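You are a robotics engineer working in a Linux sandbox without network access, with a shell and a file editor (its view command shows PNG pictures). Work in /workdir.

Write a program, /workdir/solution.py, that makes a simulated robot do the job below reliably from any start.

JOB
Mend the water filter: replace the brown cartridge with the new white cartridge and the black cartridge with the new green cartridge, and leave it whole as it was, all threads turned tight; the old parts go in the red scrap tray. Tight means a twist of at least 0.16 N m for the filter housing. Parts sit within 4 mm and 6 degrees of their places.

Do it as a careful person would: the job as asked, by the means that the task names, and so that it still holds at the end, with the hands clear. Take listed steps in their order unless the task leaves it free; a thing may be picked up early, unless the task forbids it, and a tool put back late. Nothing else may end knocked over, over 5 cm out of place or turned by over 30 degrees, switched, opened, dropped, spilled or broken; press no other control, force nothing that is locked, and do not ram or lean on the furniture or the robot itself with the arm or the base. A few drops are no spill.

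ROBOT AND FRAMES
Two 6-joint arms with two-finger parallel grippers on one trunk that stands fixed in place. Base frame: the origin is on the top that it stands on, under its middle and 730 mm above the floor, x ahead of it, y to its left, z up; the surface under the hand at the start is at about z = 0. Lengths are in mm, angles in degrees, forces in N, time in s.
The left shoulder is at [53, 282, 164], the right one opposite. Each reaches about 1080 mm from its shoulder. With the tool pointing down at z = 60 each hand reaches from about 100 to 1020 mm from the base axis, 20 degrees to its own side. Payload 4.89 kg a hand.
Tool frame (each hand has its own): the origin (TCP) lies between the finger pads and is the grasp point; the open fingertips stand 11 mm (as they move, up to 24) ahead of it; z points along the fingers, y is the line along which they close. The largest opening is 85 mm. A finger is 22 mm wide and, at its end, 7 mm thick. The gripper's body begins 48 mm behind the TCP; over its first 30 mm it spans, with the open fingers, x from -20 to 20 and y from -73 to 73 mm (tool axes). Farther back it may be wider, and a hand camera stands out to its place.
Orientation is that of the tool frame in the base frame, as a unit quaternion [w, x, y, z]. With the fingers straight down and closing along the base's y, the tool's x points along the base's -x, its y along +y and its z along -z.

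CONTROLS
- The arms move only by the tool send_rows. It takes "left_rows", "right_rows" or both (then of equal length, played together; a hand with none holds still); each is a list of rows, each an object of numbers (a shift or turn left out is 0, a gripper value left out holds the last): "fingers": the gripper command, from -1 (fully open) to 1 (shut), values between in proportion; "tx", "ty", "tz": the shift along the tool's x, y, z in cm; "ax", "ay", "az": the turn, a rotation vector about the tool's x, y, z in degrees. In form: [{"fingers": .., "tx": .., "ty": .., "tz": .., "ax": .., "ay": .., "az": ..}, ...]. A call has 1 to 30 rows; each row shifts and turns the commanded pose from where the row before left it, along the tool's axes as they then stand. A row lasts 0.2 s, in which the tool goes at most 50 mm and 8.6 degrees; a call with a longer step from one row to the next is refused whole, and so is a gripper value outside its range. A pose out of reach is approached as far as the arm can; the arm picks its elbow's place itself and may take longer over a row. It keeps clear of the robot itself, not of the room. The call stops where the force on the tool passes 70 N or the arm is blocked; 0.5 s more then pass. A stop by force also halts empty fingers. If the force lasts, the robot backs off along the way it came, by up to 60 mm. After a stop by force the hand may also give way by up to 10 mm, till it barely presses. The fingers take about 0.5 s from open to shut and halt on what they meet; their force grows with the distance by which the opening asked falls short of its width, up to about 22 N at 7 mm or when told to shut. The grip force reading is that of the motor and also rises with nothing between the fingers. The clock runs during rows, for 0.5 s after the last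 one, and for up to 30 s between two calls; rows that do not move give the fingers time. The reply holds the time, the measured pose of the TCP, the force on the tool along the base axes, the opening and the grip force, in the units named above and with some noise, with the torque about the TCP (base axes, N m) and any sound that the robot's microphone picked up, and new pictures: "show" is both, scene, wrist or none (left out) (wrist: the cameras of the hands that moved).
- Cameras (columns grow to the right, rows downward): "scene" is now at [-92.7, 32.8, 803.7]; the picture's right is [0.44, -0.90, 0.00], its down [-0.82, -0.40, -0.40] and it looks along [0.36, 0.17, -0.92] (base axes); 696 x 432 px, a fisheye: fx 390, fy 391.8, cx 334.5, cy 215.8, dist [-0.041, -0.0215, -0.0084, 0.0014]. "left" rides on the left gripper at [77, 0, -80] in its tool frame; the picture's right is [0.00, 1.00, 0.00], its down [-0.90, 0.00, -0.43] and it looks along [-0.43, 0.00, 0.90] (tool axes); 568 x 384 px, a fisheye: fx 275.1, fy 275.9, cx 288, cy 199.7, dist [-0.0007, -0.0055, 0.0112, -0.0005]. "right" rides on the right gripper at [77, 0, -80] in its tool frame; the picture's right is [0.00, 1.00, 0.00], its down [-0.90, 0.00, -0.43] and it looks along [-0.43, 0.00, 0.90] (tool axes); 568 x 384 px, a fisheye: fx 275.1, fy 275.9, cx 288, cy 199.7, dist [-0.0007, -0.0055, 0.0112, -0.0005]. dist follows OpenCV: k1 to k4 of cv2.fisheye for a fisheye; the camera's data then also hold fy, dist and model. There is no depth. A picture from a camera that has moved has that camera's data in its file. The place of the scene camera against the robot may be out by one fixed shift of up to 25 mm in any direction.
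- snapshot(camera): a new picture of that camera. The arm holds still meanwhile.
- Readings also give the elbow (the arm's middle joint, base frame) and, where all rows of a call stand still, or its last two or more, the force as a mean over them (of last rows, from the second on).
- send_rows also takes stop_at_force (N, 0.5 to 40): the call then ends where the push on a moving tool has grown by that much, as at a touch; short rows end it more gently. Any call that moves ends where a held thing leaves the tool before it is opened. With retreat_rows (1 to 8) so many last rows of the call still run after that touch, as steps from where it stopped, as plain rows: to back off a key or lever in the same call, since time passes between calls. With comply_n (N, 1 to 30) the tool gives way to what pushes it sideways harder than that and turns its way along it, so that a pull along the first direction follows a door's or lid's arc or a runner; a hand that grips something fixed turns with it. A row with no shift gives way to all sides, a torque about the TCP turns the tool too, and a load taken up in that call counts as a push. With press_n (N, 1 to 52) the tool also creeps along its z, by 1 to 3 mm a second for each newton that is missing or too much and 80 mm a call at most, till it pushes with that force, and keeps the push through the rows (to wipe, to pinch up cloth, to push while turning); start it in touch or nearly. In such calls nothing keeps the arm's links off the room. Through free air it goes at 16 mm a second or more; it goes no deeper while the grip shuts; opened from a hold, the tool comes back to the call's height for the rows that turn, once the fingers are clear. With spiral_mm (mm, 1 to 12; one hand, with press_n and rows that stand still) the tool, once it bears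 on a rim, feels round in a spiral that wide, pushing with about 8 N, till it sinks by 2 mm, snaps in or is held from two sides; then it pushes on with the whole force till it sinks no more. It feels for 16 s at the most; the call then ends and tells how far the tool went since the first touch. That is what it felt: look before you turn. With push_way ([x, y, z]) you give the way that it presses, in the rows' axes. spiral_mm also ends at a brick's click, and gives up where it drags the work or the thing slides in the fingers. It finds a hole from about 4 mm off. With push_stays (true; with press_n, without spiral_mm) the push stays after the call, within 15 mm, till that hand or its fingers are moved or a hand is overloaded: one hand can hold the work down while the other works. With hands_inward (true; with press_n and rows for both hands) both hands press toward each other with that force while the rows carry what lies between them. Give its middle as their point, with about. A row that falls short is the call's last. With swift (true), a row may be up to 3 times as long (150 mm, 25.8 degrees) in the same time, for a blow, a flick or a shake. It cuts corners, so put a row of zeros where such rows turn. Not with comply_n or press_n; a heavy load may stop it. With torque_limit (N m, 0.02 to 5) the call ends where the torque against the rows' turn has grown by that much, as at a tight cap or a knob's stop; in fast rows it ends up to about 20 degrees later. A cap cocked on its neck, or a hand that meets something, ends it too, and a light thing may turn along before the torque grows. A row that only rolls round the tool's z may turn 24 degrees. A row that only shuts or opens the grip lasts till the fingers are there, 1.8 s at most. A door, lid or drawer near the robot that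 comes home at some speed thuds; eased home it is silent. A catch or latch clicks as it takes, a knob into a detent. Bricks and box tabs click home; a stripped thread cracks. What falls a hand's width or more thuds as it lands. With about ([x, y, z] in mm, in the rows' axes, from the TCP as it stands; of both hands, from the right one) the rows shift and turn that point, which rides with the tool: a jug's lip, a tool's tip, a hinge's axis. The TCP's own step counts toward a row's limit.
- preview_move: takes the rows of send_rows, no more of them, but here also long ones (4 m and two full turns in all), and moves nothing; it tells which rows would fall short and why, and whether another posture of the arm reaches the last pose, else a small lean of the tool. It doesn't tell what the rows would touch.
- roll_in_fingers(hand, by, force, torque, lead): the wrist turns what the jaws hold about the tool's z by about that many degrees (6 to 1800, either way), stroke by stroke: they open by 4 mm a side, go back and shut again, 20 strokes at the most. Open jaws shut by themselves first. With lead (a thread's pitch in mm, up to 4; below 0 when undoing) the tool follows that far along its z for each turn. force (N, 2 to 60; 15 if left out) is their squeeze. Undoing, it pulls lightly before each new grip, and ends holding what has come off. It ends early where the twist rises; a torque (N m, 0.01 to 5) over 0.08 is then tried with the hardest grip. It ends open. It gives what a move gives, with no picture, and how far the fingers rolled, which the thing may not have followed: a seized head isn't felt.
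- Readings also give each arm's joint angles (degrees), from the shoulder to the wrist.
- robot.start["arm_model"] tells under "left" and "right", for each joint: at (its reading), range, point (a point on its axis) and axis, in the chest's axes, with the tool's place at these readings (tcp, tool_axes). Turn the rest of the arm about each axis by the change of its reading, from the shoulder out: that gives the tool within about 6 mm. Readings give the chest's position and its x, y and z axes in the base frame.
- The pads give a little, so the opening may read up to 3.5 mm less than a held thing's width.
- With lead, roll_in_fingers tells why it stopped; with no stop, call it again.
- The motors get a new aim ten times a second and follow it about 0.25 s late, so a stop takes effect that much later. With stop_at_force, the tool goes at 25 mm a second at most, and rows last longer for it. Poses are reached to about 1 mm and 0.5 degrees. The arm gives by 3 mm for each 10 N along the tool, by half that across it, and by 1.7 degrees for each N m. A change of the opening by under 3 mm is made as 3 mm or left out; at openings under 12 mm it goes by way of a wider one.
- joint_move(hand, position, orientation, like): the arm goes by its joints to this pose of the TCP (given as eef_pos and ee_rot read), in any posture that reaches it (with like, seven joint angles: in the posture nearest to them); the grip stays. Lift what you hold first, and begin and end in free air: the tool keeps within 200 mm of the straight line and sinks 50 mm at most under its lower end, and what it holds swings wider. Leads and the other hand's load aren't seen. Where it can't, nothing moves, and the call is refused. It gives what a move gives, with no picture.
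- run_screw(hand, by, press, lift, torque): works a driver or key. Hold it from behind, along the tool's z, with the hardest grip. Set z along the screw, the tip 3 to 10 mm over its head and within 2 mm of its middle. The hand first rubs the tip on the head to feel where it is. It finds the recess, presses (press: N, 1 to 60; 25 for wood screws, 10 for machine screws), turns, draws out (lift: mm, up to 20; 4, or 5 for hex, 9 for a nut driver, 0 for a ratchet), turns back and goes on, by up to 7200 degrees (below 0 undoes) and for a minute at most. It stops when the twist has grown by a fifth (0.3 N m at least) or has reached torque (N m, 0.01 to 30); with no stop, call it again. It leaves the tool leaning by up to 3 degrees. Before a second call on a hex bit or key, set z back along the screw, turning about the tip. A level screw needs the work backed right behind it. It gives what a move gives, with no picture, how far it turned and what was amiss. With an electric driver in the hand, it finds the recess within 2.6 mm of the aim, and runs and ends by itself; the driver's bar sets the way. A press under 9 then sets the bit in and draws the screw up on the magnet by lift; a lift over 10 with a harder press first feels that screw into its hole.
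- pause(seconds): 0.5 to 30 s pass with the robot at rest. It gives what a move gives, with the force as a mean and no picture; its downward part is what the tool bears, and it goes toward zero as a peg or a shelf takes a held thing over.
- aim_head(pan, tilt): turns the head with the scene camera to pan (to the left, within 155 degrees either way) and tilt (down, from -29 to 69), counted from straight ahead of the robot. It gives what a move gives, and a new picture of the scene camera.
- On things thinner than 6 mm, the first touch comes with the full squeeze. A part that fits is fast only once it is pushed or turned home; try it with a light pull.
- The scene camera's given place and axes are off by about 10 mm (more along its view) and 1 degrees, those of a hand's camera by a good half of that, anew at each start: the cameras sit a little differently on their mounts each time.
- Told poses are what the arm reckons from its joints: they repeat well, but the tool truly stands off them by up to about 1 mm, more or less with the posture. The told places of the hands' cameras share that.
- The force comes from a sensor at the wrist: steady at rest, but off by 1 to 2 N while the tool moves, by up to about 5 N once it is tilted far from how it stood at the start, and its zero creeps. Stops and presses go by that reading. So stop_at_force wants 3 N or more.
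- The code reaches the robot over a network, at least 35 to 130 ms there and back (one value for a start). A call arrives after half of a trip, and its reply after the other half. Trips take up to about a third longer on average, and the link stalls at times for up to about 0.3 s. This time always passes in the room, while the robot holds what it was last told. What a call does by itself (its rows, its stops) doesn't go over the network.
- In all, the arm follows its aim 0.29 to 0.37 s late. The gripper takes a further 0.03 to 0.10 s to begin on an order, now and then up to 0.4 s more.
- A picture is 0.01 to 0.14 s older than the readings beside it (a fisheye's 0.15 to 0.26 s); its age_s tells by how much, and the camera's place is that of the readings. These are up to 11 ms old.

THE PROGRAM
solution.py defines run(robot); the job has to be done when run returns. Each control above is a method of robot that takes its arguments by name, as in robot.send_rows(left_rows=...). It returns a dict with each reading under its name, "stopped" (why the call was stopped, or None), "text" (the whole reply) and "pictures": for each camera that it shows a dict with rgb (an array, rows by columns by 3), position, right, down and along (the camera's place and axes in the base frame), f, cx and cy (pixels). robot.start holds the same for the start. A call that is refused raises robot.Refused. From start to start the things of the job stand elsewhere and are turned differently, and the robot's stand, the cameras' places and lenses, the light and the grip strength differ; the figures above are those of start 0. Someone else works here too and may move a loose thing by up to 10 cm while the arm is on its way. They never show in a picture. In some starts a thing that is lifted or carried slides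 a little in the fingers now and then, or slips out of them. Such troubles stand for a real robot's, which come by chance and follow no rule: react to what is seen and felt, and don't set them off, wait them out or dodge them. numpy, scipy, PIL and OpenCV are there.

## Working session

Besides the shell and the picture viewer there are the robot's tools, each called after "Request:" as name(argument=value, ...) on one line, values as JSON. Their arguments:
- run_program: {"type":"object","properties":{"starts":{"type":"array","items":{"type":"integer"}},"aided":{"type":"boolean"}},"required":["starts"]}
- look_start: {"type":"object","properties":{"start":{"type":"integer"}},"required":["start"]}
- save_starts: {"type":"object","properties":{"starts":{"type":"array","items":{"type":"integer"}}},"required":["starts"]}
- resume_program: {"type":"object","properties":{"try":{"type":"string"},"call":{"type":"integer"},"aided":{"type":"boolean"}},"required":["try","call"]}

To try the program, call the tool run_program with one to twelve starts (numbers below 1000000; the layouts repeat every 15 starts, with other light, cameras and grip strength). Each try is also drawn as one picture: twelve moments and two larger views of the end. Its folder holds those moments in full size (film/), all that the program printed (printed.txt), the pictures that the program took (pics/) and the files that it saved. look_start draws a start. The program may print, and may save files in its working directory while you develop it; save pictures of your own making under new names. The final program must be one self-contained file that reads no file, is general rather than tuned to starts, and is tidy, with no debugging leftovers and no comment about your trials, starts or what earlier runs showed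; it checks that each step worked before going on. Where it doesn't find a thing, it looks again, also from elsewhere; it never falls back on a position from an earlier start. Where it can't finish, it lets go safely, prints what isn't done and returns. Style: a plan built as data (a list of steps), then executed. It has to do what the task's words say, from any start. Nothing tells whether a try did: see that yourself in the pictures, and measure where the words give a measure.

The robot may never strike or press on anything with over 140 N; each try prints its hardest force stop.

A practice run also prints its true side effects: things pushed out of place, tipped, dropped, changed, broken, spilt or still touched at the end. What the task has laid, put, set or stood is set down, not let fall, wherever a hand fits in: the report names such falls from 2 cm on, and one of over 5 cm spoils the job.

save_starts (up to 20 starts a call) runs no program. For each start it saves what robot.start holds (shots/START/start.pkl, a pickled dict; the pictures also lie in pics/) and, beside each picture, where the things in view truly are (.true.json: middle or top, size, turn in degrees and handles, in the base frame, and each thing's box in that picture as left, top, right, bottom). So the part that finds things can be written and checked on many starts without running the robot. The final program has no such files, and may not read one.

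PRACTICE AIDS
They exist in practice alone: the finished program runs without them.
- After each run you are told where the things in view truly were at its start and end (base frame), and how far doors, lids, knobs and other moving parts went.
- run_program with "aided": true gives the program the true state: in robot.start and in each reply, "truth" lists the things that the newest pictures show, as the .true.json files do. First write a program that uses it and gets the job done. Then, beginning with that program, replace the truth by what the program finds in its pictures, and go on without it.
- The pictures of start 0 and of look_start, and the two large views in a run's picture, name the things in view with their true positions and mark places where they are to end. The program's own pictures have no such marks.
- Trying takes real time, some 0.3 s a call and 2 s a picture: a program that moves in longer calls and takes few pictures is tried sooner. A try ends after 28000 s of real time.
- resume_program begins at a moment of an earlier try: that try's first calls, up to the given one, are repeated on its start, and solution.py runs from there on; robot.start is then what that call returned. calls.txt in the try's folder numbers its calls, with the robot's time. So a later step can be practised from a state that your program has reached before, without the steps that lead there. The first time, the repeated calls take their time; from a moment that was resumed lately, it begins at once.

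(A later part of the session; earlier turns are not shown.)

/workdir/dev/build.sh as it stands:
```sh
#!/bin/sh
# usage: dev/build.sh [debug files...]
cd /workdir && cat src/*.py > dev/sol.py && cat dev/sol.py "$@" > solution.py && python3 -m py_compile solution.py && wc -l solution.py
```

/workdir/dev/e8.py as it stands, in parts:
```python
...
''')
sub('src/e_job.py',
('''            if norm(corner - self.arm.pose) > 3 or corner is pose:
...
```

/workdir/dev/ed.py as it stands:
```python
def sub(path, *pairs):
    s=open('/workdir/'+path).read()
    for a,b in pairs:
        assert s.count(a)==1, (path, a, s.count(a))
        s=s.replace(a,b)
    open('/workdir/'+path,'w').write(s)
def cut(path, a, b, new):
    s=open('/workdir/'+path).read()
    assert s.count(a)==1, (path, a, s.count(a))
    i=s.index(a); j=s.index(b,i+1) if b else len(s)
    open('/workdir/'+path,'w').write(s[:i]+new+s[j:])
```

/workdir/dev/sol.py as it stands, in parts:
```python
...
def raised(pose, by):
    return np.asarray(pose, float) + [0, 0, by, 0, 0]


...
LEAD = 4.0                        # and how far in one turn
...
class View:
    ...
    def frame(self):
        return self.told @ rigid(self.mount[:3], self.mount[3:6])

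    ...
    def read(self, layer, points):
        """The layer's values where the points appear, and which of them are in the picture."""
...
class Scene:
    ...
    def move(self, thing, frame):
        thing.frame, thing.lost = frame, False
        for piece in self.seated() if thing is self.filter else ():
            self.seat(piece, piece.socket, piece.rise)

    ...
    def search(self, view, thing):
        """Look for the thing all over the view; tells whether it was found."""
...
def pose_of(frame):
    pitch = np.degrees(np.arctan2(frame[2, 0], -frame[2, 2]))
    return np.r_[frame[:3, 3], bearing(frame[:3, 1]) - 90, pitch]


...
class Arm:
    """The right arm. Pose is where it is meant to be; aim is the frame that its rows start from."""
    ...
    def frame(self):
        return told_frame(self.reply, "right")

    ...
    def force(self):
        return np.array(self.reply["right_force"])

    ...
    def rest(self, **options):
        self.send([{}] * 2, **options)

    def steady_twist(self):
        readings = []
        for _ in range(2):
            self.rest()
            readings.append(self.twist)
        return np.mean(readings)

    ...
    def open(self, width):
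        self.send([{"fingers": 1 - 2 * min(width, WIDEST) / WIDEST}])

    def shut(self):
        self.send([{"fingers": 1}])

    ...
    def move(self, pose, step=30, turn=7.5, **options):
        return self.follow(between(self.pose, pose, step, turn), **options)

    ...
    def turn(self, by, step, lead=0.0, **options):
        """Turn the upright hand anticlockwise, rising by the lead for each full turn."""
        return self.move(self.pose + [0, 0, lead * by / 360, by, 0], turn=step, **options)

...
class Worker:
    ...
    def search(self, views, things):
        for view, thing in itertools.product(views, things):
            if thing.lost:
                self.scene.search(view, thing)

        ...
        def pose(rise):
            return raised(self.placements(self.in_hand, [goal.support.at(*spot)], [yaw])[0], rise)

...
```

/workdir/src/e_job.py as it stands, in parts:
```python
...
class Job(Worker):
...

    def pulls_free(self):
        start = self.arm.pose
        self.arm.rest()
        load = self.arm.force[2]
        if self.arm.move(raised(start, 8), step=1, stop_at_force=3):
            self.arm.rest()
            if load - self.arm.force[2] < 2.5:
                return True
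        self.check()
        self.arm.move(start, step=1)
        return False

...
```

Request:
resume_program(try="022_start57", call=67, aided=true)

```text
start 57: the program ran to its end; ended at 297 s after 156 calls; force stops 0; side effects: purifier housing0 is still touched; picture: runs/023_start57/film.png
truly, at the start (base frame, mm): white cartridge middle [514.0, -208.0, 60.0], turned 58.0 degrees; green cartridge middle [379.0, 93.0, 60.0], turned -61.0 degrees; pink cartridge middle [475.0, 125.0, 96.0], turned 90.0 degrees; filter housing middle [475.0, -55.0, 111.0], turned 90.0 degrees; filter housing middle [475.0, 35.0, 111.0], turned 90.0 degrees; filter housing middle [475.0, 125.0, 111.0], turned 90.0 degrees; brown cartridge middle [475.0, -55.0, 96.0], turned 90.0 degrees; black cartridge middle [475.0, 35.0, 96.0], turned 90.0 degrees; purifier scrap top [475.0, 370.0, 16.0], turned 90.0 degrees; red scrap tray middle [475.0, 370.0, 30.0], turned 90.0 degrees; water filter base middle [475.0, 56.0, 75.0], turned 90.0 degrees; grey board middle [475.0, 55.0, 10.0], turned 90.0 degrees
truly, at the end (base frame, mm): white cartridge middle [514.0, -208.0, 60.0], turned 58.0 degrees; green cartridge middle [379.0, 93.0, 60.0], turned -61.0 degrees; pink cartridge middle [471.0, 122.0, 96.0], turned 92.0 degrees; filter housing middle [477.0, -59.0, 121.0], turned -27.0 degrees; filter housing middle [473.0, 32.0, 111.0], turned 92.0 degrees; filter housing middle [471.0, 122.0, 111.0], turned 92.0 degrees; brown cartridge middle [476.0, -57.0, 96.0], turned 92.0 degrees; black cartridge middle [473.0, 32.0, 96.0], turned 91.0 degrees; purifier scrap top [475.0, 370.0, 16.0], turned 90.0 degrees; water filter base middle [472.0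, 54.0, 75.0], turned 92.0 degrees; grey board middle [475.0, 55.0, 10.0], turned 90.0 degrees; filter leaflet middle [184.0, -51.0, 133.0], turned 94.0 degrees
start ([475.0, -55.0, 119.0], -138.0, 0) [-0.8 -0.9 -0.6] 42.8
pull [(np.float64(1.6), np.float64(-0.5)), (np.float64(2.3), np.float64(-1.5)), (np.float64(3.0), np.float64(-1.5)), (np.float64(3.7), np.float64(-1.7)), (np.float64(4.3), np.float64(-2.0)), (np.float64(5.0), np.float64(-2.4))] ([476.0, -55.0, 125.0], -138.0, 0)
ccw [np.float64(0.0), np.float64(0.0), np.float64(0.0), np.float64(0.01), np.float64(-0.02), np.float64(-0.02), np.float64(0.01), np.float64(0.0), np.float64(0.01), np.float64(0.01)] ([475.0, -56.0, 120.0], -108.0, 0) [-0.5 -0.3 -1.8]
cw [np.float64(-0.02), np.float64(0.01), np.float64(-0.01), np.float64(0.01), np.float64(0.02), np.float64(0.02), np.float64(0.05), np.float64(0.05), np.float64(0.04), np.float64(0.02)] ([476.0, -57.0, 120.0], -177.0, 1) [-5.2 10.1 -1. ]
ccw [np.float64(-0.02), np.float64(-0.05), np.float64(-0.01), np.float64(-0.0), np.float64(0.0), np.float64(0.0), np.float64(0.0), np.float64(0.0), np.float64(0.0), np.float64(0.0), np.float64(0.0), np.float64(-0.02), np.float64(-0.01), np.float64(0.02), np.float64(0.02), np.float64(0.0), np.float64(0.0), np.float64(0.0), np.float64(-0.0), np.float64(-0.0), np.float64(0.0), np.float64(-0.02), np.float64(0.0), np.float64(0.02), np.float64(-0.01)] ([477.0, -59.0, 121.0], -27.0, 2) [-1.   0.8 -1.8]
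```

```bash
cd /workdir && sed -n 68,76p runs/022_start57/calls.txt && cat > dev/x_stuck.py <<'EOF'


def run(robot):
    arm = Arm(robot)
    def H():
        arm.rest(show="wrist")
        T = [t for t in arm.reply["truth"] if t["name"] == "filter housing"]
        t = min(T, key=lambda t: norm(np.array(t["centre"][:2]) - arm.pose[:2]))
        return t["centre"], t["yaw"], t["tilt"]
    print("start", H(), arm.force, arm.opening, arm.pose.round(1))
    start = arm.pose.copy()
    idle = arm.steady_twist()
    for k in range(8):
        arm.turn(15, 15, LEAD)
        print("ccw", round(arm.steady_twist() - idle, 2), H(), arm.force, pose_of(arm.frame).round(1))
EOF
dev/build.sh dev/x_stuck.py
```

```text
68 129.8 s send_rows
69 130.9 s send_rows
70 131.8 s send_rows
71 136.4 s send_rows
72 137.5 s send_rows
73 138.6 s send_rows
74 139.6 s send_rows
75 140.7 s send_rows
76 144.2 s send_rows
1643 solution.py
```

Request:
resume_program(try="022_start57", call=70, aided=true)

```text
start 57: the program ran to its end; ended at 170 s after 35 calls; force stops 0; side effects: purifier housing0 is still touched; picture: runs/024_start57/film.png
truly, at the start (base frame, mm): white cartridge middle [514.0, -208.0, 60.0], turned 58.0 degrees; green cartridge middle [379.0, 93.0, 60.0], turned -61.0 degrees; pink cartridge middle [475.0, 125.0, 96.0], turned 90.0 degrees; filter housing middle [475.0, -55.0, 111.0], turned 90.0 degrees; filter housing middle [475.0, 35.0, 111.0], turned 90.0 degrees; filter housing middle [475.0, 125.0, 111.0], turned 90.0 degrees; brown cartridge middle [475.0, -55.0, 96.0], turned 90.0 degrees; black cartridge middle [475.0, 35.0, 96.0], turned 90.0 degrees; purifier scrap top [475.0, 370.0, 16.0], turned 90.0 degrees; red scrap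 tray middle [475.0, 370.0, 30.0], turned 90.0 degrees; water filter base middle [475.0, 56.0, 75.0], turned 90.0 degrees; grey board middle [475.0, 55.0, 10.0], turned 90.0 degrees
truly, at the end (base frame, mm): white cartridge middle [514.0, -208.0, 60.0], turned 58.0 degrees; green cartridge middle [379.0, 93.0, 60.0], turned -61.0 degrees; pink cartridge middle [475.0, 125.0, 96.0], turned 90.0 degrees; filter housing middle [476.0, -55.0, 119.0], turned -136.0 degrees; filter housing middle [476.0, 35.0, 111.0], turned 90.0 degrees; filter housing middle [475.0, 125.0, 111.0], turned 90.0 degrees; brown cartridge middle [476.0, -55.0, 96.0], turned 91.0 degrees; black cartridge middle [476.0, 35.0, 96.0], turned 90.0 degrees; purifier scrap top [475.0, 370.0, 16.0], turned 90.0 degrees; water filter base middle [475.0, 56.0, 75.0], turned 90.0 degrees; grey board middle [475.0, 55.0, 10.0], turned 90.0 degrees; filter leaflet middle [184.0, -51.0, 133.0], turned 94.0 degrees
start ([475.0, -55.0, 119.0], -138.0, 0) [-0.1 -0.9 -0.6] 42.8 [ 474.9  -55.2  188.7 -109.7    0. ]
ccw -0.26 ([475.0, -55.0, 119.0], -136.0, 0) [-0.9 -0.8 -0.2] [ 4.751e+02 -5.520e+01  1.888e+02 -9.520e+01  1.000e-01]
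ccw -0.66 ([475.0, -55.0, 119.0], -136.0, 0) [-0.6 -0.5 -1. ] [475.2 -55.3 188.7 -80.8   0. ]
ccw -0.26 ([475.0, -55.0, 119.0], -136.0, 0) [ 0.  -0.7 -0.6] [475.3 -55.4 188.7 -65.3  -0. ]
ccw -0.66 ([476.0, -55.0, 119.0], -136.0, 0) [ 1.4 -0.7 -0.4] [475.4 -55.5 189.  -50.9  -0. ]
ccw -0.26 ([476.0, -55.0, 119.0], -136.0, 0) [-1.3 -0.1 -1.1] [ 4.755e+02 -5.540e+01  1.891e+02 -3.520e+01  2.000e-01]
ccw -0.65 ([476.0, -55.0, 119.0], -136.0, 0) [ 1.2 -0.5 -0.6] [ 4.759e+02 -5.550e+01  1.893e+02 -2.070e+01  2.000e-01]
ccw -0.29 ([476.0, -55.0, 119.0], -136.0, 0) [-1.5 -0.7 -0.8] [ 4.753e+02 -5.520e+01  1.895e+02 -5.500e+00  2.000e-01]
ccw -0.68 ([476.0, -55.0, 119.0], -136.0, 0) [ 0.9  0.2 -0.3] [ 4.757e+02 -5.540e+01  1.895e+02  8.800e+00  1.000e-01]
```

```bash
cd /workdir && cat > dev/x_stuck.py <<'EOF'


def run(robot):
    arm = Arm(robot)
    def H():
        arm.rest(show="wrist")
        T = [t for t in arm.reply["truth"] if t["name"] == "filter housing"]
        t = min(T, key=lambda t: norm(np.array(t["centre"][:2]) - arm.pose[:2]))
        return t["centre"], t["yaw"], t["tilt"]
    print("start", H(), arm.force, arm.opening, arm.pose.round(1))
    start = arm.pose.copy()
    out = []
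    for k in range(20):
        arm.move(raised(arm.pose, 0.3)); arm.rest(); out.append((round(float(arm.frame[2, 3] - start[2]), 1), float(arm.force[2])))
        if arm.force[2] < -12: break
    print("pull", out, H())
    arm.move(raised(start, -1), step=1); arm.rest()
    print("down", H(), arm.force)
    idle = arm.steady_twist()
    for k in range(3):
        arm.turn(15, 15, LEAD)
        print("ccw", round(arm.steady_twist() - idle, 2), H(), arm.force)
    for k in range(3):
        arm.turn(-15, 15, LEAD)
    arm.open(63); arm.rest(); arm.rest(); print("let go", H()); arm.shut()
    for k in range(3):
        arm.turn(15, 15, LEAD)
        print("ccw", round(arm.steady_twist() - idle, 2), H(), arm.force)
EOF
dev/build.sh dev/x_stuck.py
```

```text
1656 solution.py
```

Request:
resume_program(try="022_start57", call=70, aided=true)

```text
start 57: the program ran to its end; ended at 218 s after 79 calls; force stops 0; side effects: purifier housing0 is still touched; picture: runs/025_start57/film.png
truly, at the start (base frame, mm): white cartridge middle [514.0, -208.0, 60.0], turned 58.0 degrees; green cartridge middle [379.0, 93.0, 60.0], turned -61.0 degrees; pink cartridge middle [475.0, 125.0, 96.0], turned 90.0 degrees; filter housing middle [475.0, -55.0, 111.0], turned 90.0 degrees; filter housing middle [475.0, 35.0, 111.0], turned 90.0 degrees; filter housing middle [475.0, 125.0, 111.0], turned 90.0 degrees; brown cartridge middle [475.0, -55.0, 96.0], turned 90.0 degrees; black cartridge middle [475.0, 35.0, 96.0], turned 90.0 degrees; purifier scrap top [475.0, 370.0, 16.0], turned 90.0 degrees; red scrap tray middle [475.0, 370.0, 30.0], turned 90.0 degrees; water filter base middle [475.0, 56.0, 75.0], turned 90.0 degrees; grey board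 middle [475.0, 55.0, 10.0], turned 90.0 degrees
truly, at the end (base frame, mm): white cartridge middle [514.0, -208.0, 60.0], turned 58.0 degrees; green cartridge middle [379.0, 93.0, 60.0], turned -61.0 degrees; pink cartridge middle [475.0, 125.0, 96.0], turned 90.0 degrees; filter housing middle [475.0, -55.0, 119.0], turned -135.0 degrees; filter housing middle [475.0, 35.0, 111.0], turned 90.0 degrees; filter housing middle [475.0, 125.0, 111.0], turned 90.0 degrees; brown cartridge middle [475.0, -55.0, 96.0], turned 90.0 degrees; black cartridge middle [475.0, 35.0, 96.0], turned 90.0 degrees; purifier scrap top [475.0, 370.0, 16.0], turned 90.0 degrees; water filter base middle [475.0, 56.0, 75.0], turned 90.0 degrees; grey board middle [475.0, 55.0, 10.0], turned 90.0 degrees; filter leaflet middle [184.0, -51.0, 133.0], turned 94.0 degrees
start ([475.0, -55.0, 119.0], -138.0, 0) [-0.1 -0.9 -0.6] 42.8 [ 474.9  -55.2  188.7 -109.7    0. ]
pull [(0.0, -0.5), (0.0, -0.6), (0.0, -0.6), (1.7, -0.8), (1.7, -1.0), (1.7, -0.7), (2.5, -2.0), (2.5, -2.1), (2.5, -2.0), (3.2, -1.8), (3.2, -1.8), (4.0, -1.8), (4.0, -1.7), (4.6, -1.8), (4.6, -2.0), (4.6, -1.6), (5.3, -2.0), (5.4, -2.0), (6.1, -2.2), (6.1, -2.3)] ([476.0, -55.0, 125.0], -138.0, 0)
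down ([475.0, -55.0, 119.0], -138.0, 0) [-1.3 -0.5  1.4]
ccw -0.28 ([475.0, -55.0, 119.0], -136.0, 0) [-0.8  0.4  1.1]
ccw -0.6 ([475.0, -55.0, 119.0], -136.0, 0) [-1.3 -0.5  1.8]
ccw -0.24 ([475.0, -55.0, 119.0], -136.0, 0) [-0.4 -0.4  1.5]
let go ([475.0, -55.0, 119.0], 180.0, 0)
ccw 0.05 ([475.0, -55.0, 119.0], -166.0, 0) [-0.6 -0.9 -0.8]
ccw 0.04 ([475.0, -55.0, 119.0], -151.0, 0) [-0.1  0.  -1. ]
ccw 0.02 ([475.0, -55.0, 119.0], -135.0, 0) [-0.3 -0.1 -0.6]
```

```bash
cd /workdir && python3 - <<'EOF'
import glob,re,collections
import numpy as np
R=[]
for f in sorted(glob.glob('runs/01[6-8]*/log.txt')+glob.glob('runs/02[0-2]*/log.txt')):
    L=open(f).read().split('\n')
    for i,l in enumerate(L):
        if 'PULLS_FREE' in l and ' 19 ' in L[i-1]:
            m=re.search(r'F \[(.*?)\] T (\S+)',L[i-1]); F=[float(x) for x in m.group(1).split()]
            stop=any('stopped' in x for x in L[i+1:i+3])
            R.append((F[2],float(m.group(2)),stop,f))
print(len(R)); print(sorted(collections.Counter((round(r[0]*2)/2) for r in R).items()))
print([r for r in R if abs(r[1])>0.08 or r[2]])
EOF
sed -n 40,76p runs/022_start57/log.txt | cut -c1-170
```

```text
65
[(-2.0, 6), (-1.5, 12), (-1.0, 34), (-0.5, 12), (0.0, 1)]
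[(-1.8, -0.52, True, 'runs/022_start57/log.txt'), (-1.7, -0.54, True, 'runs/022_start57/log.txt')]
        > t39.1 30  [487.2 -37.2 236.3 -49.9   0.1] F [ 0.4 -0.4 -0.4] T -0.020 w 63.2  
        > t41.4 8  [ 473.5  -55.4  236.1 -110.2    0.2] F [-0.2  0.3 -0.1] T -0.010 w 63.2  
        > t42.3 1 {'stop_at_force': 4.0} [ 473.5  -55.6  236.1 -110.1    0.2] F [-0.2  0.2 -0.3] T -0.010 w 63.2  
      > t43.5 picture [ 473.5  -55.5  236.1 -110.1    0.2]
      track filter True n198 s0.87 [476.2  34.5  12. ] d [ 1.5 -0.1  0. ] err [ 1.4 -0.5] tilt 0 yaw 90.0 yaw -0.5
      confirm housing 1 True n99 s0.83 [475.4 -55.7 110.8] d [ 1.4 -0.3 -0.2] err [ 0.4 -0.7 -0.2] tilt 0 lean 0.0 rise -0.2
      > t48.5 10 {'stop_at_force': 4.0} [ 475.7  -55.5  180.3 -110.1    0.2] F [-0.4  0.  -0.1] T -0.010 w 63.2  
      > t49.7 picture [ 475.7  -55.6  180.6 -110.1    0.2]
      track filter True n194 s0.82 [475.8  34.2  12. ] d [-0.4 -0.2  0. ] err [ 1.  -0.8] tilt 0 yaw 90.0 yaw -0.4
      confirm housing 1 True n111 s0.84 [475.2 -55.8 110.9] d [-0.3 -0.2  0.1] err [ 0.2 -0.8 -0.1] tilt 0 lean 0.0 rise -0.1
  GRIP housing 1 43.0
    > t52.6 1  [ 474.6  -55.7  180.8 -110.    -0. ] F [-3.4  0.2  0.8] T 0.000 w 42.5  
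  > t57.2 19  [ 474.4  -55.3  183.9 -189.9   -0.2] F [-1.4  2.8  0. ] T -0.050 w 42.5  
  RELEASE
    > t58.3 1  [ 475.1  -56.5  183.9 -189.9   -0.2] F [ 0.1 -0.2  0.2] T -0.020 w 62.6  
  REACH_KNOB housing 1 -110.0
    > t61.8 14  [ 475.1  -56.   183.9 -110.    -0.1] F [-0.4 -1.  -0.5] T -0.010 w 62.6  
    > t62.9 picture [ 475.1  -56.   183.9 -109.7   -0.1]
    track filter True n195 s0.82 [475.9  34.1  12. ] d [ 0.1 -0.2  0. ] err [ 1.1 -0.9] tilt 0 yaw 90.0 yaw -0.4
    confirm housing 1 True n111 s0.76 [475.3 -56.1 113.8] d [ 1.2 -0.3 -0.2] err [ 0.3 -1.1 -0.2] tilt 0 lean 0.0 rise 2.8
  GRIP housing 1 43.0
    > t66.0 1  [ 474.7  -55.8  184.2 -110.    -0.1] F [-3.   0.2  0. ] T -0.060 w 42.8  
  > t70.5 19  [ 474.5  -55.3  187.4 -189.6   -0.2] F [-2.2  3.1 -2.9] T -0.060 w 42.8  
  RELEASE
    > t72.1 1  [ 474.4  -55.2  187.4 -189.5   -0.2] F [ 0.  -0.6 -1. ] T -0.030 w 62.9  
  REACH_KNOB housing 1 -110.0
    > t75.6 14  [ 475.6  -56.5  187.4 -110.2   -0.1] F [-0.2 -0.8 -0.6] T 0.000 w 62.9  
    > t76.7 picture [ 475.7  -56.6  187.4 -110.    -0.1]
    track filter True n193 s0.82 [475.9  34.2  12. ] d [-0.   0.1  0. ] err [ 1.  -0.8] tilt 0 yaw 90.0 yaw -0.4
    confirm housing 1 True n110 s0.77 [475.3 -55.8 117.3] d [1.2 0.2 0.3] err [ 0.3 -0.8 -0.7] tilt 0 lean 0.0 rise 6.3
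  GRIP housing 1 43.0
    > t82.5 1  [ 475.   -55.1  186.6 -110.    -0.1] F [ 1.3  2.4 -0.5] T -0.010 w 42.2  
  > t87.0 19  [ 475.4  -55.5  189.9 -190.    -0.2] F [-0.3 -0.8 -1.9] T -0.010 w 42.2  
  PULLS_FREE
    > t90.4 8 {'stop_at_force': 3} [ 475.4  -55.4  198.8 -190.    -0.2] F [ 0.  -0.6 -1.4] T -0.010 w 42.2  
  LIFT housing 1
    > t95.3 15  [ 475.3  -55.7  314.3 -190.    -0.2] F [ 0.1 -0.8 -2.1] T -0.030 w 42.2  
```

```bash
cd /workdir && python3 - <<'EOF'
import sys; sys.path.insert(0,'dev')
from ed import *
sub('src/e_job.py',
('''    def pulls_free(self):
        start = self.arm.pose
''','''    def pulls_free(self):
        """Pull lightly; tells whether the housing came along with no more than its weight."""
        start = self.arm.pose
'''),
("step=1, stop_at_force=3):","step=1, stop_at_force=5):"),
("self.arm.force[2] < 2.5:","self.arm.force[2] < 3.5:"))
EOF
dev/build.sh dev/debug.py
```

```text
1717 solution.py
```

Request:
run_program(starts=[100,101,102,103,104,105,106,107,108,109])

```text
start 100: the program ran to its end; ended at 674 s after 383 calls; force stops 0; side effects: none; picture: runs/026_start100/film.png
truly, at the start (base frame, mm): white cartridge middle [435.0, -245.0, 60.0], turned 93.0 degrees; green cartridge middle [438.0, -183.0, 60.0], turned -15.0 degrees; pink cartridge middle [475.0, 125.0, 96.0], turned 90.0 degrees; filter housing middle [475.0, -55.0, 111.0], turned 90.0 degrees; filter housing middle [475.0, 35.0, 111.0], turned 90.0 degrees; filter housing middle [475.0, 125.0, 111.0], turned 90.0 degrees; brown cartridge middle [475.0, -55.0, 96.0], turned 90.0 degrees; black cartridge middle [475.0, 35.0, 96.0], turned 90.0 degrees; purifier scrap top [475.0, 370.0, 16.0], turned 90.0 degrees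; red scrap tray middle [475.0, 370.0, 30.0], turned 90.0 degrees; water filter base middle [475.0, 56.0, 75.0], turned 90.0 degrees; grey board middle [475.0, 55.0, 10.0], turned 90.0 degrees
truly, at the end (base frame, mm): white cartridge middle [474.0, -57.0, 96.0], turned 93.0 degrees; green cartridge middle [474.0, 33.0, 96.0], turned -1.0 degrees; pink cartridge middle [475.0, 123.0, 96.0], turned 90.0 degrees; filter housing middle [474.0, -56.0, 111.0], turned -151.0 degrees; filter housing middle [475.0, 34.0, 111.0], turned -147.0 degrees; filter housing middle [475.0, 124.0, 111.0], turned 90.0 degrees; brown cartridge middle [410.0, 327.0, 64.0], turned 150.0 degrees; black cartridge middle [408.0, 413.0, 64.0], turned 89.0 degrees; purifier scrap top [475.0, 370.0, 16.0], turned 90.0 degrees; water filter base middle [475.0, 55.0, 75.0], turned 90.0 degrees; filter leaflet middle [174.0, -16.0, 133.0], turned 85.0 degrees; grey board middle [475.0, 55.0, 10.0], turned 90.0 degrees
The filter is mended.

start 101: the program ran to its end; ended at 517 s after 308 calls; force stops 0; side effects: none; picture: runs/026_start101/film.png
truly, at the start (base frame, mm): white cartridge middle [608.0, -323.0, 60.0], turned 166.0 degrees; green cartridge middle [462.0, -192.0, 60.0], turned 125.0 degrees; pink cartridge middle [475.0, 125.0, 96.0], turned 90.0 degrees; filter housing middle [475.0, -55.0, 111.0], turned 90.0 degrees; filter housing middle [475.0, 35.0, 111.0], turned 90.0 degrees; filter housing middle [475.0, 125.0, 111.0], turned 90.0 degrees; brown cartridge middle [475.0, -55.0, 96.0], turned 90.0 degrees; black cartridge middle [475.0, 35.0, 96.0], turned 90.0 degrees; purifier scrap top [475.0, 370.0, 16.0], turned 90.0 degrees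; red scrap tray middle [475.0, 370.0, 30.0], turned 90.0 degrees; water filter base middle [475.0, 56.0, 75.0], turned 90.0 degrees; grey board middle [475.0, 55.0, 10.0], turned 90.0 degrees
truly, at the end (base frame, mm): white cartridge middle [475.0, -56.0, 96.0], turned -134.0 degrees; green cartridge middle [462.0, -192.0, 60.0], turned 125.0 degrees; pink cartridge middle [475.0, 124.0, 96.0], turned 90.0 degrees; filter housing middle [474.0, -56.0, 111.0], turned -162.0 degrees; filter housing middle [540.0, -288.0, 75.0], turned -165.0 degrees; filter housing middle [475.0, 124.0, 111.0], turned 90.0 degrees; brown cartridge middle [439.0, 355.0, 64.0], turned 165.0 degrees; black cartridge middle [475.0, 34.0, 96.0], turned 90.0 degrees; purifier scrap top [475.0, 370.0, 16.0], turned 90.0 degrees; water filter base middle [475.0, 56.0, 75.0], turned 90.0 degrees; filter leaflet middle [184.0, -27.0, 133.0], turned 87.0 degrees; grey board middle [475.0, 55.0, 10.0], turned 90.0 degrees
truly, parts that move: herb spinner crank turns from 0 (shut) to 360 (open) degrees: -0 at the start, -0 to -0 on the way, -0 at the end
Trying again: the hand was stopped on its way
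Trying again: the hand was stopped on its way
Trying again: the hand was stopped on its way
Trying again: the hand was stopped on its way
Trying again: the hand was stopped on its way
Could not put the black cartridge in the scrap tray: the hand was stopped on its way.
Not done: put the black cartridge in the scrap tray; fit the green cartridge; put the housing over the green cartridge; tighten the housing of the green cartridge; put the leaflet back if it was slid aside; take the hand clear and look the work over.

start 102: the program ran to its end; ended at 672 s after 379 calls; force stops 0; side effects: none; picture: runs/026_start102/film.png
truly, at the start (base frame, mm): white cartridge middle [514.0, -208.0, 60.0], turned 58.0 degrees; green cartridge middle [379.0, 93.0, 60.0], turned -61.0 degrees; pink cartridge middle [475.0, 125.0, 96.0], turned 90.0 degrees; filter housing middle [475.0, -55.0, 111.0], turned 90.0 degrees; filter housing middle [475.0, 35.0, 111.0], turned 90.0 degrees; filter housing middle [475.0, 125.0, 111.0], turned 90.0 degrees; brown cartridge middle [475.0, -55.0, 96.0], turned 90.0 degrees; black cartridge middle [475.0, 35.0, 96.0], turned 90.0 degrees; purifier scrap top [475.0, 370.0, 16.0], turned 90.0 degrees; water filter base middle [475.0, 56.0, 75.0], turned 90.0 degrees; red scrap tray middle [475.0, 370.0, 30.0], turned 90.0 degrees; grey board middle [475.0, 55.0, 10.0], turned 90.0 degrees; filter leaflet middle [184.0, -51.0, 133.0], turned 94.0 degrees
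truly, at the end (base frame, mm): white cartridge middle [473.0, -55.0, 96.0], turned 13.0 degrees; green cartridge middle [473.0, 34.0, 96.0], turned -92.0 degrees; pink cartridge middle [475.0, 124.0, 96.0], turned 90.0 degrees; filter housing middle [473.0, -56.0, 111.0], turned -156.0 degrees; filter housing middle [474.0, 34.0, 111.0], turned -151.0 degrees; filter housing middle [474.0, 124.0, 111.0], turned 90.0 degrees; brown cartridge middle [437.0, 355.0, 64.0], turned 165.0 degrees; black cartridge middle [517.0, 327.0, 64.0], turned 165.0 degrees; purifier scrap top [475.0, 370.0, 16.0], turned 90.0 degrees; water filter base middle [474.0, 56.0, 75.0], turned 90.0 degrees; filter leaflet middle [184.0, -51.0, 133.0], turned 94.0 degrees; grey board middle [475.0, 55.0, 10.0], turned 90.0 degrees
The filter is mended.

start 103: the program ran to its end; ended at 661 s after 391 calls; force stops 0; side effects: none; picture: runs/026_start103/film.png
truly, at the start (base frame, mm): white cartridge middle [501.0, -241.0, 60.0], turned -36.0 degrees; green cartridge middle [591.0, -228.0, 60.0], turned 135.0 degrees; pink cartridge middle [475.0, 125.0, 96.0], turned 90.0 degrees; filter housing middle [475.0, -55.0, 111.0], turned 90.0 degrees; filter housing middle [475.0, 35.0, 111.0], turned 90.0 degrees; filter housing middle [475.0, 125.0, 111.0], turned 90.0 degrees; brown cartridge middle [475.0, -55.0, 96.0], turned 90.0 degrees; black cartridge middle [475.0, 35.0, 96.0], turned 90.0 degrees; purifier scrap top [475.0, 370.0, 16.0], turned 90.0 degrees; water filter base middle [475.0, 56.0, 75.0], turned 90.0 degrees; red scrap tray middle [475.0, 370.0, 30.0], turned 90.0 degrees; grey board middle [475.0, 55.0, 10.0], turned 90.0 degrees
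truly, at the end (base frame, mm): white cartridge middle [472.0, -57.0, 96.0], turned -7.0 degrees; green cartridge middle [473.0, 33.0, 96.0], turned 90.0 degrees; pink cartridge middle [474.0, 124.0, 96.0], turned 89.0 degrees; filter housing middle [473.0, -56.0, 111.0], turned -143.0 degrees; filter housing middle [473.0, 34.0, 111.0], turned -155.0 degrees; filter housing middle [474.0, 124.0, 111.0], turned 89.0 degrees; brown cartridge middle [438.0, 355.0, 64.0], turned 6.0 degrees; black cartridge middle [518.0, 327.0, 64.0], turned 168.0 degrees; purifier scrap top [475.0, 370.0, 16.0], turned 90.0 degrees; water filter base middle [474.0, 55.0, 75.0], turned 89.0 degrees; filter leaflet middle [174.0, 5.0, 133.0], turned 88.0 degrees; grey board middle [475.0, 55.0, 10.0], turned 90.0 degrees
Trying again: the hand was stopped on its way
The filter is mended.

start 104: the program ran to its end; ended at 646 s after 369 calls; force stops 0; side effects: none; picture: runs/026_start104/film.png
truly, at the start (base frame, mm): white cartridge middle [386.0, -202.0, 60.0], turned -4.0 degrees; green cartridge middle [606.0, -414.0, 60.0], turned 89.0 degrees; pink cartridge middle [475.0, 25.0, 96.0], turned 90.0 degrees; filter housing middle [475.0, -155.0, 111.0], turned 90.0 degrees; filter housing middle [475.0, -65.0, 111.0], turned 90.0 degrees; filter housing middle [475.0, 25.0, 111.0], turned 90.0 degrees; brown cartridge middle [475.0, -155.0, 96.0], turned 90.0 degrees; black cartridge middle [475.0, -65.0, 96.0], turned 90.0 degrees; purifier scrap top [475.0, 270.0, 16.0], turned 90.0 degrees; red scrap tray middle [475.0, 270.0, 30.0], turned 90.0 degrees; water filter base middle [475.0, -44.0, 75.0], turned 90.0 degrees; grey board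 middle [475.0, -45.0, 10.0], turned 90.0 degrees
truly, at the end (base frame, mm): white cartridge middle [471.0, -154.0, 96.0], turned -19.0 degrees; green cartridge middle [473.0, -64.0, 96.0], turned 71.0 degrees; pink cartridge middle [474.0, 25.0, 96.0], turned 89.0 degrees; filter housing middle [472.0, -155.0, 111.0], turned -163.0 degrees; filter housing middle [473.0, -65.0, 111.0], turned -172.0 degrees; filter housing middle [474.0, 25.0, 111.0], turned 89.0 degrees; brown cartridge middle [460.0, 256.0, 64.0], turned 84.0 degrees; black cartridge middle [541.0, 313.0, 64.0], turned 165.0 degrees; purifier scrap top [475.0, 270.0, 16.0], turned 90.0 degrees; water filter base middle [473.0, -44.0, 75.0], turned 89.0 degrees; filter leaflet middle [183.0, -41.0, 133.0], turned 96.0 degrees; grey board middle [475.0, -45.0, 10.0], turned 90.0 degrees; red scrap tray middle [475.0, 270.0, 30.0], turned 90.0 degrees
The filter is mended.

start 105: the program ran to its end; ended at 674 s after 388 calls; force stops 0; side effects: none; picture: runs/026_start105/film.png
truly, at the start (base frame, mm): white cartridge middle [592.0, -331.0, 60.0], turned -174.0 degrees; green cartridge middle [461.0, -173.0, 60.0], turned -120.0 degrees; pink cartridge middle [475.0, 125.0, 96.0], turned 90.0 degrees; filter housing middle [475.0, -55.0, 111.0], turned 90.0 degrees; filter housing middle [475.0, 35.0, 111.0], turned 90.0 degrees; filter housing middle [475.0, 125.0, 111.0], turned 90.0 degrees; brown cartridge middle [475.0, -55.0, 96.0], turned 90.0 degrees; black cartridge middle [475.0, 35.0, 96.0], turned 90.0 degrees; purifier scrap top [475.0, 370.0, 16.0], turned 90.0 degrees; red scrap tray middle [475.0, 370.0, 30.0], turned 90.0 degrees;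 water filter base middle [475.0, 57.0, 75.0], turned 90.0 degrees; grey board middle [475.0, 55.0, 10.0], turned 90.0 degrees; filter leaflet middle [192.0, 130.0, 133.0], turned 88.0 degrees
truly, at the end (base frame, mm): white cartridge middle [475.0, -55.0, 96.0], turned -168.0 degrees; green cartridge middle [474.0, 35.0, 96.0], turned -120.0 degrees; pink cartridge middle [475.0, 124.0, 96.0], turned 90.0 degrees; filter housing middle [474.0, -56.0, 111.0], turned -161.0 degrees; filter housing middle [475.0, 34.0, 111.0], turned -160.0 degrees; filter housing middle [475.0, 124.0, 111.0], turned 90.0 degrees; brown cartridge middle [465.0, 354.0, 64.0], turned 82.0 degrees; black cartridge middle [543.0, 328.0, 64.0], turned -86.0 degrees; purifier scrap top [475.0, 370.0, 16.0], turned 90.0 degrees; water filter base middle [475.0, 56.0, 75.0], turned 90.0 degrees; filter leaflet middle [192.0, 130.0, 133.0], turned 88.0 degrees; grey board middle [475.0, 55.0, 10.0], turned 90.0 degrees
The filter is mended.

start 106: the program ran to its end; ended at 669 s after 392 calls; force stops 0; side effects: none; picture: runs/026_start106/film.png
truly, at the start (base frame, mm): white cartridge middle [510.0, -181.0, 60.0], turned -112.0 degrees; green cartridge middle [445.0, -237.0, 60.0], turned 92.0 degrees; pink cartridge middle [475.0, 125.0, 96.0], turned 90.0 degrees; filter housing middle [475.0, -55.0, 111.0], turned 90.0 degrees; filter housing middle [475.0, 35.0, 111.0], turned 90.0 degrees; filter housing middle [475.0, 125.0, 111.0], turned 90.0 degrees; brown cartridge middle [475.0, -55.0, 96.0], turned 90.0 degrees; black cartridge middle [475.0, 35.0, 96.0], turned 90.0 degrees; purifier scrap top [475.0, 370.0, 16.0], turned 90.0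 degrees; red scrap tray middle [475.0, 370.0, 30.0], turned 90.0 degrees; water filter base middle [475.0, 56.0, 75.0], turned 90.0 degrees; filter leaflet middle [197.0, -82.0, 133.0], turned 90.0 degrees; grey board middle [475.0, 55.0, 10.0], turned 90.0 degrees
truly, at the end (base frame, mm): white cartridge middle [472.0, -56.0, 96.0], turned -112.0 degrees; green cartridge middle [474.0, 33.0, 96.0], turned 48.0 degrees; pink cartridge middle [474.0, 124.0, 96.0], turned 89.0 degrees; filter housing middle [473.0, -56.0, 111.0], turned -160.0 degrees; filter housing middle [474.0, 34.0, 111.0], turned -149.0 degrees; filter housing middle [474.0, 124.0, 111.0], turned 89.0 degrees; brown cartridge middle [437.0, 356.0, 64.0], turned 165.0 degrees; black cartridge middle [516.0, 328.0, 64.0], turned 165.0 degrees; purifier scrap top [475.0, 370.0, 16.0], turned 90.0 degrees; water filter base middle [474.0, 55.0, 75.0], turned 89.0 degrees; grey board middle [475.0, 55.0, 10.0], turned 90.0 degrees; filter leaflet middle [197.0, -82.0, 133.0], turned 90.0 degrees
truly, parts that move: herb spinner crank turns from 0 (shut) to 360 (open) degrees: -0 at the start, -0 to -0 on the way, -0 at the end
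The filter is mended.

start 107: the program ran to its end; ended at 695 s after 390 calls; force stops 0; side effects: none; picture: runs/026_start107/film.png
truly, at the start (base frame, mm): white cartridge middle [609.0, -250.0, 60.0], turned -162.0 degrees; green cartridge middle [460.0, -279.0, 60.0], turned -134.0 degrees; pink cartridge middle [475.0, 125.0, 96.0], turned 90.0 degrees; filter housing middle [475.0, -55.0, 111.0], turned 90.0 degrees; filter housing middle [475.0, 35.0, 111.0], turned 90.0 degrees; filter housing middle [475.0, 125.0, 111.0], turned 90.0 degrees; brown cartridge middle [475.0, -55.0, 96.0], turned 90.0 degrees; black cartridge middle [475.0, 35.0, 96.0], turned 90.0 degrees; purifier scrap top [475.0, 370.0, 16.0], turned 90.0 degrees; red scrap tray middle [475.0, 370.0, 30.0], turned 90.0 degrees; water filter base middle [475.0, 56.0, 75.0], turned 90.0 degrees; grey board middle [475.0, 55.0, 10.0], turned 90.0 degrees
truly, at the end (base frame, mm): white cartridge middle [474.0, -57.0, 96.0], turned 167.0 degrees; green cartridge middle [474.0, 34.0, 96.0], turned -104.0 degrees; pink cartridge middle [475.0, 123.0, 96.0], turned 90.0 degrees; filter housing middle [474.0, -57.0, 111.0], turned -154.0 degrees; filter housing middle [474.0, 33.0, 111.0], turned -144.0 degrees; filter housing middle [475.0, 123.0, 111.0], turned 90.0 degrees; brown cartridge middle [439.0, 355.0, 64.0], turned 168.0 degrees; black cartridge middle [544.0, 328.0, 64.0], turned -105.0 degrees; purifier scrap top [475.0, 370.0, 16.0], turned 90.0 degrees; water filter base middle [474.0, 55.0, 75.0], turned 90.0 degrees; filter leaflet middle [179.0, -23.0, 133.0], turned 93.0 degrees; grey board middle [475.0, 55.0, 10.0], turned 90.0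 degrees
The filter is mended.

start 108: the program ran to its end; ended at 664 s after 397 calls; force stops 0; side effects: none; picture: runs/026_start108/film.png
truly, at the start (base frame, mm): white cartridge middle [616.0, -319.0, 60.0], turned 36.0 degrees; green cartridge middle [380.0, -140.0, 60.0], turned 139.0 degrees; pink cartridge middle [475.0, 25.0, 96.0], turned 90.0 degrees; filter housing middle [475.0, -155.0, 111.0], turned 90.0 degrees; filter housing middle [475.0, -65.0, 111.0], turned 90.0 degrees; filter housing middle [475.0, 25.0, 111.0], turned 90.0 degrees; brown cartridge middle [475.0, -155.0, 96.0], turned 90.0 degrees; black cartridge middle [475.0, -65.0, 96.0], turned 90.0 degrees; purifier scrap top [475.0, 270.0, 16.0], turned 90.0 degrees; red scrap tray middle [475.0, 270.0, 30.0], turned 90.0 degrees; water filter base middle [475.0, -44.0, 75.0], turned 90.0 degrees; grey board middle [475.0, -45.0, 10.0], turned 90.0 degrees
truly, at the end (base frame, mm): white cartridge middle [473.0, -156.0, 96.0], turned 95.0 degrees; green cartridge middle [473.0, -66.0, 96.0], turned 180.0 degrees; pink cartridge middle [474.0, 25.0, 96.0], turned 90.0 degrees; filter housing middle [473.0, -155.0, 111.0], turned -163.0 degrees; filter housing middle [474.0, -65.0, 111.0], turned -162.0 degrees; filter housing middle [474.0, 25.0, 111.0], turned 90.0 degrees; brown cartridge middle [463.0, 257.0, 64.0], turned 90.0 degrees; black cartridge middle [543.0, 229.0, 64.0], turned 150.0 degrees; purifier scrap top [475.0, 270.0, 16.0], turned 90.0 degrees; water filter base middle [474.0, -44.0, 75.0], turned 90.0 degrees; filter leaflet middle [183.0, -40.0, 133.0], turned 90.0 degrees; grey board middle [475.0, -45.0, 10.0],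 turned 90.0 degrees; red scrap tray middle [475.0, 270.0, 30.0], turned 90.0 degrees
The filter is mended.

start 109: the program ran to its end; ended at 576 s after 326 calls; force stops 0; side effects: none; picture: runs/026_start109/film.png
truly, at the start (base frame, mm): white cartridge middle [424.0, -292.0, 60.0], turned -117.0 degrees; green cartridge middle [607.0, -252.0, 60.0], turned -167.0 degrees; pink cartridge middle [475.0, 25.0, 96.0], turned 90.0 degrees; filter housing middle [475.0, -155.0, 111.0], turned 90.0 degrees; filter housing middle [475.0, -65.0, 111.0], turned 90.0 degrees; filter housing middle [475.0, 25.0, 111.0], turned 90.0 degrees; brown cartridge middle [475.0, -155.0, 96.0], turned 90.0 degrees; black cartridge middle [475.0, -65.0, 96.0], turned 90.0 degrees; purifier scrap top [475.0, 270.0, 16.0], turned 90.0 degrees; red scrap tray middle [475.0, 270.0, 30.0], turned 90.0 degrees; water filter base middle [475.0, -44.0, 75.0], turned 90.0 degrees; grey board middle [475.0, -45.0, 10.0], turned 90.0 degrees
truly, at the end (base frame, mm): white cartridge middle [474.0, -155.0, 96.0], turned -118.0 degrees; green cartridge middle [662.0, -94.0, 25.0], turned 132.0 degrees; pink cartridge middle [474.0, 25.0, 96.0], turned 90.0 degrees; filter housing middle [473.0, -155.0, 111.0], turned -167.0 degrees; filter housing middle [408.0, -312.0, 75.0], turned -174.0 degrees; filter housing middle [474.0, 25.0, 111.0], turned 90.0 degrees; brown cartridge middle [432.0, 255.0, 64.0], turned 89.0 degrees; black cartridge middle [514.0, 228.0, 64.0], turned 165.0 degrees; purifier scrap top [475.0, 270.0, 16.0], turned 90.0 degrees; water filter base middle [474.0, -44.0, 75.0], turned 90.0 degrees; grey board middle [475.0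, -45.0, 10.0], turned 90.0 degrees; filter leaflet middle [182.0, -1.0, 133.0], turned 85.0 degrees
Trying again: the green cartridge slipped out of the fingers
Could not fit the green cartridge: there is no room to set the green cartridge down.
Not done: fit the green cartridge; put the housing over the green cartridge; tighten the housing of the green cartridge; put the leaflet back if it was slid aside; take the hand clear and look the work over.
```

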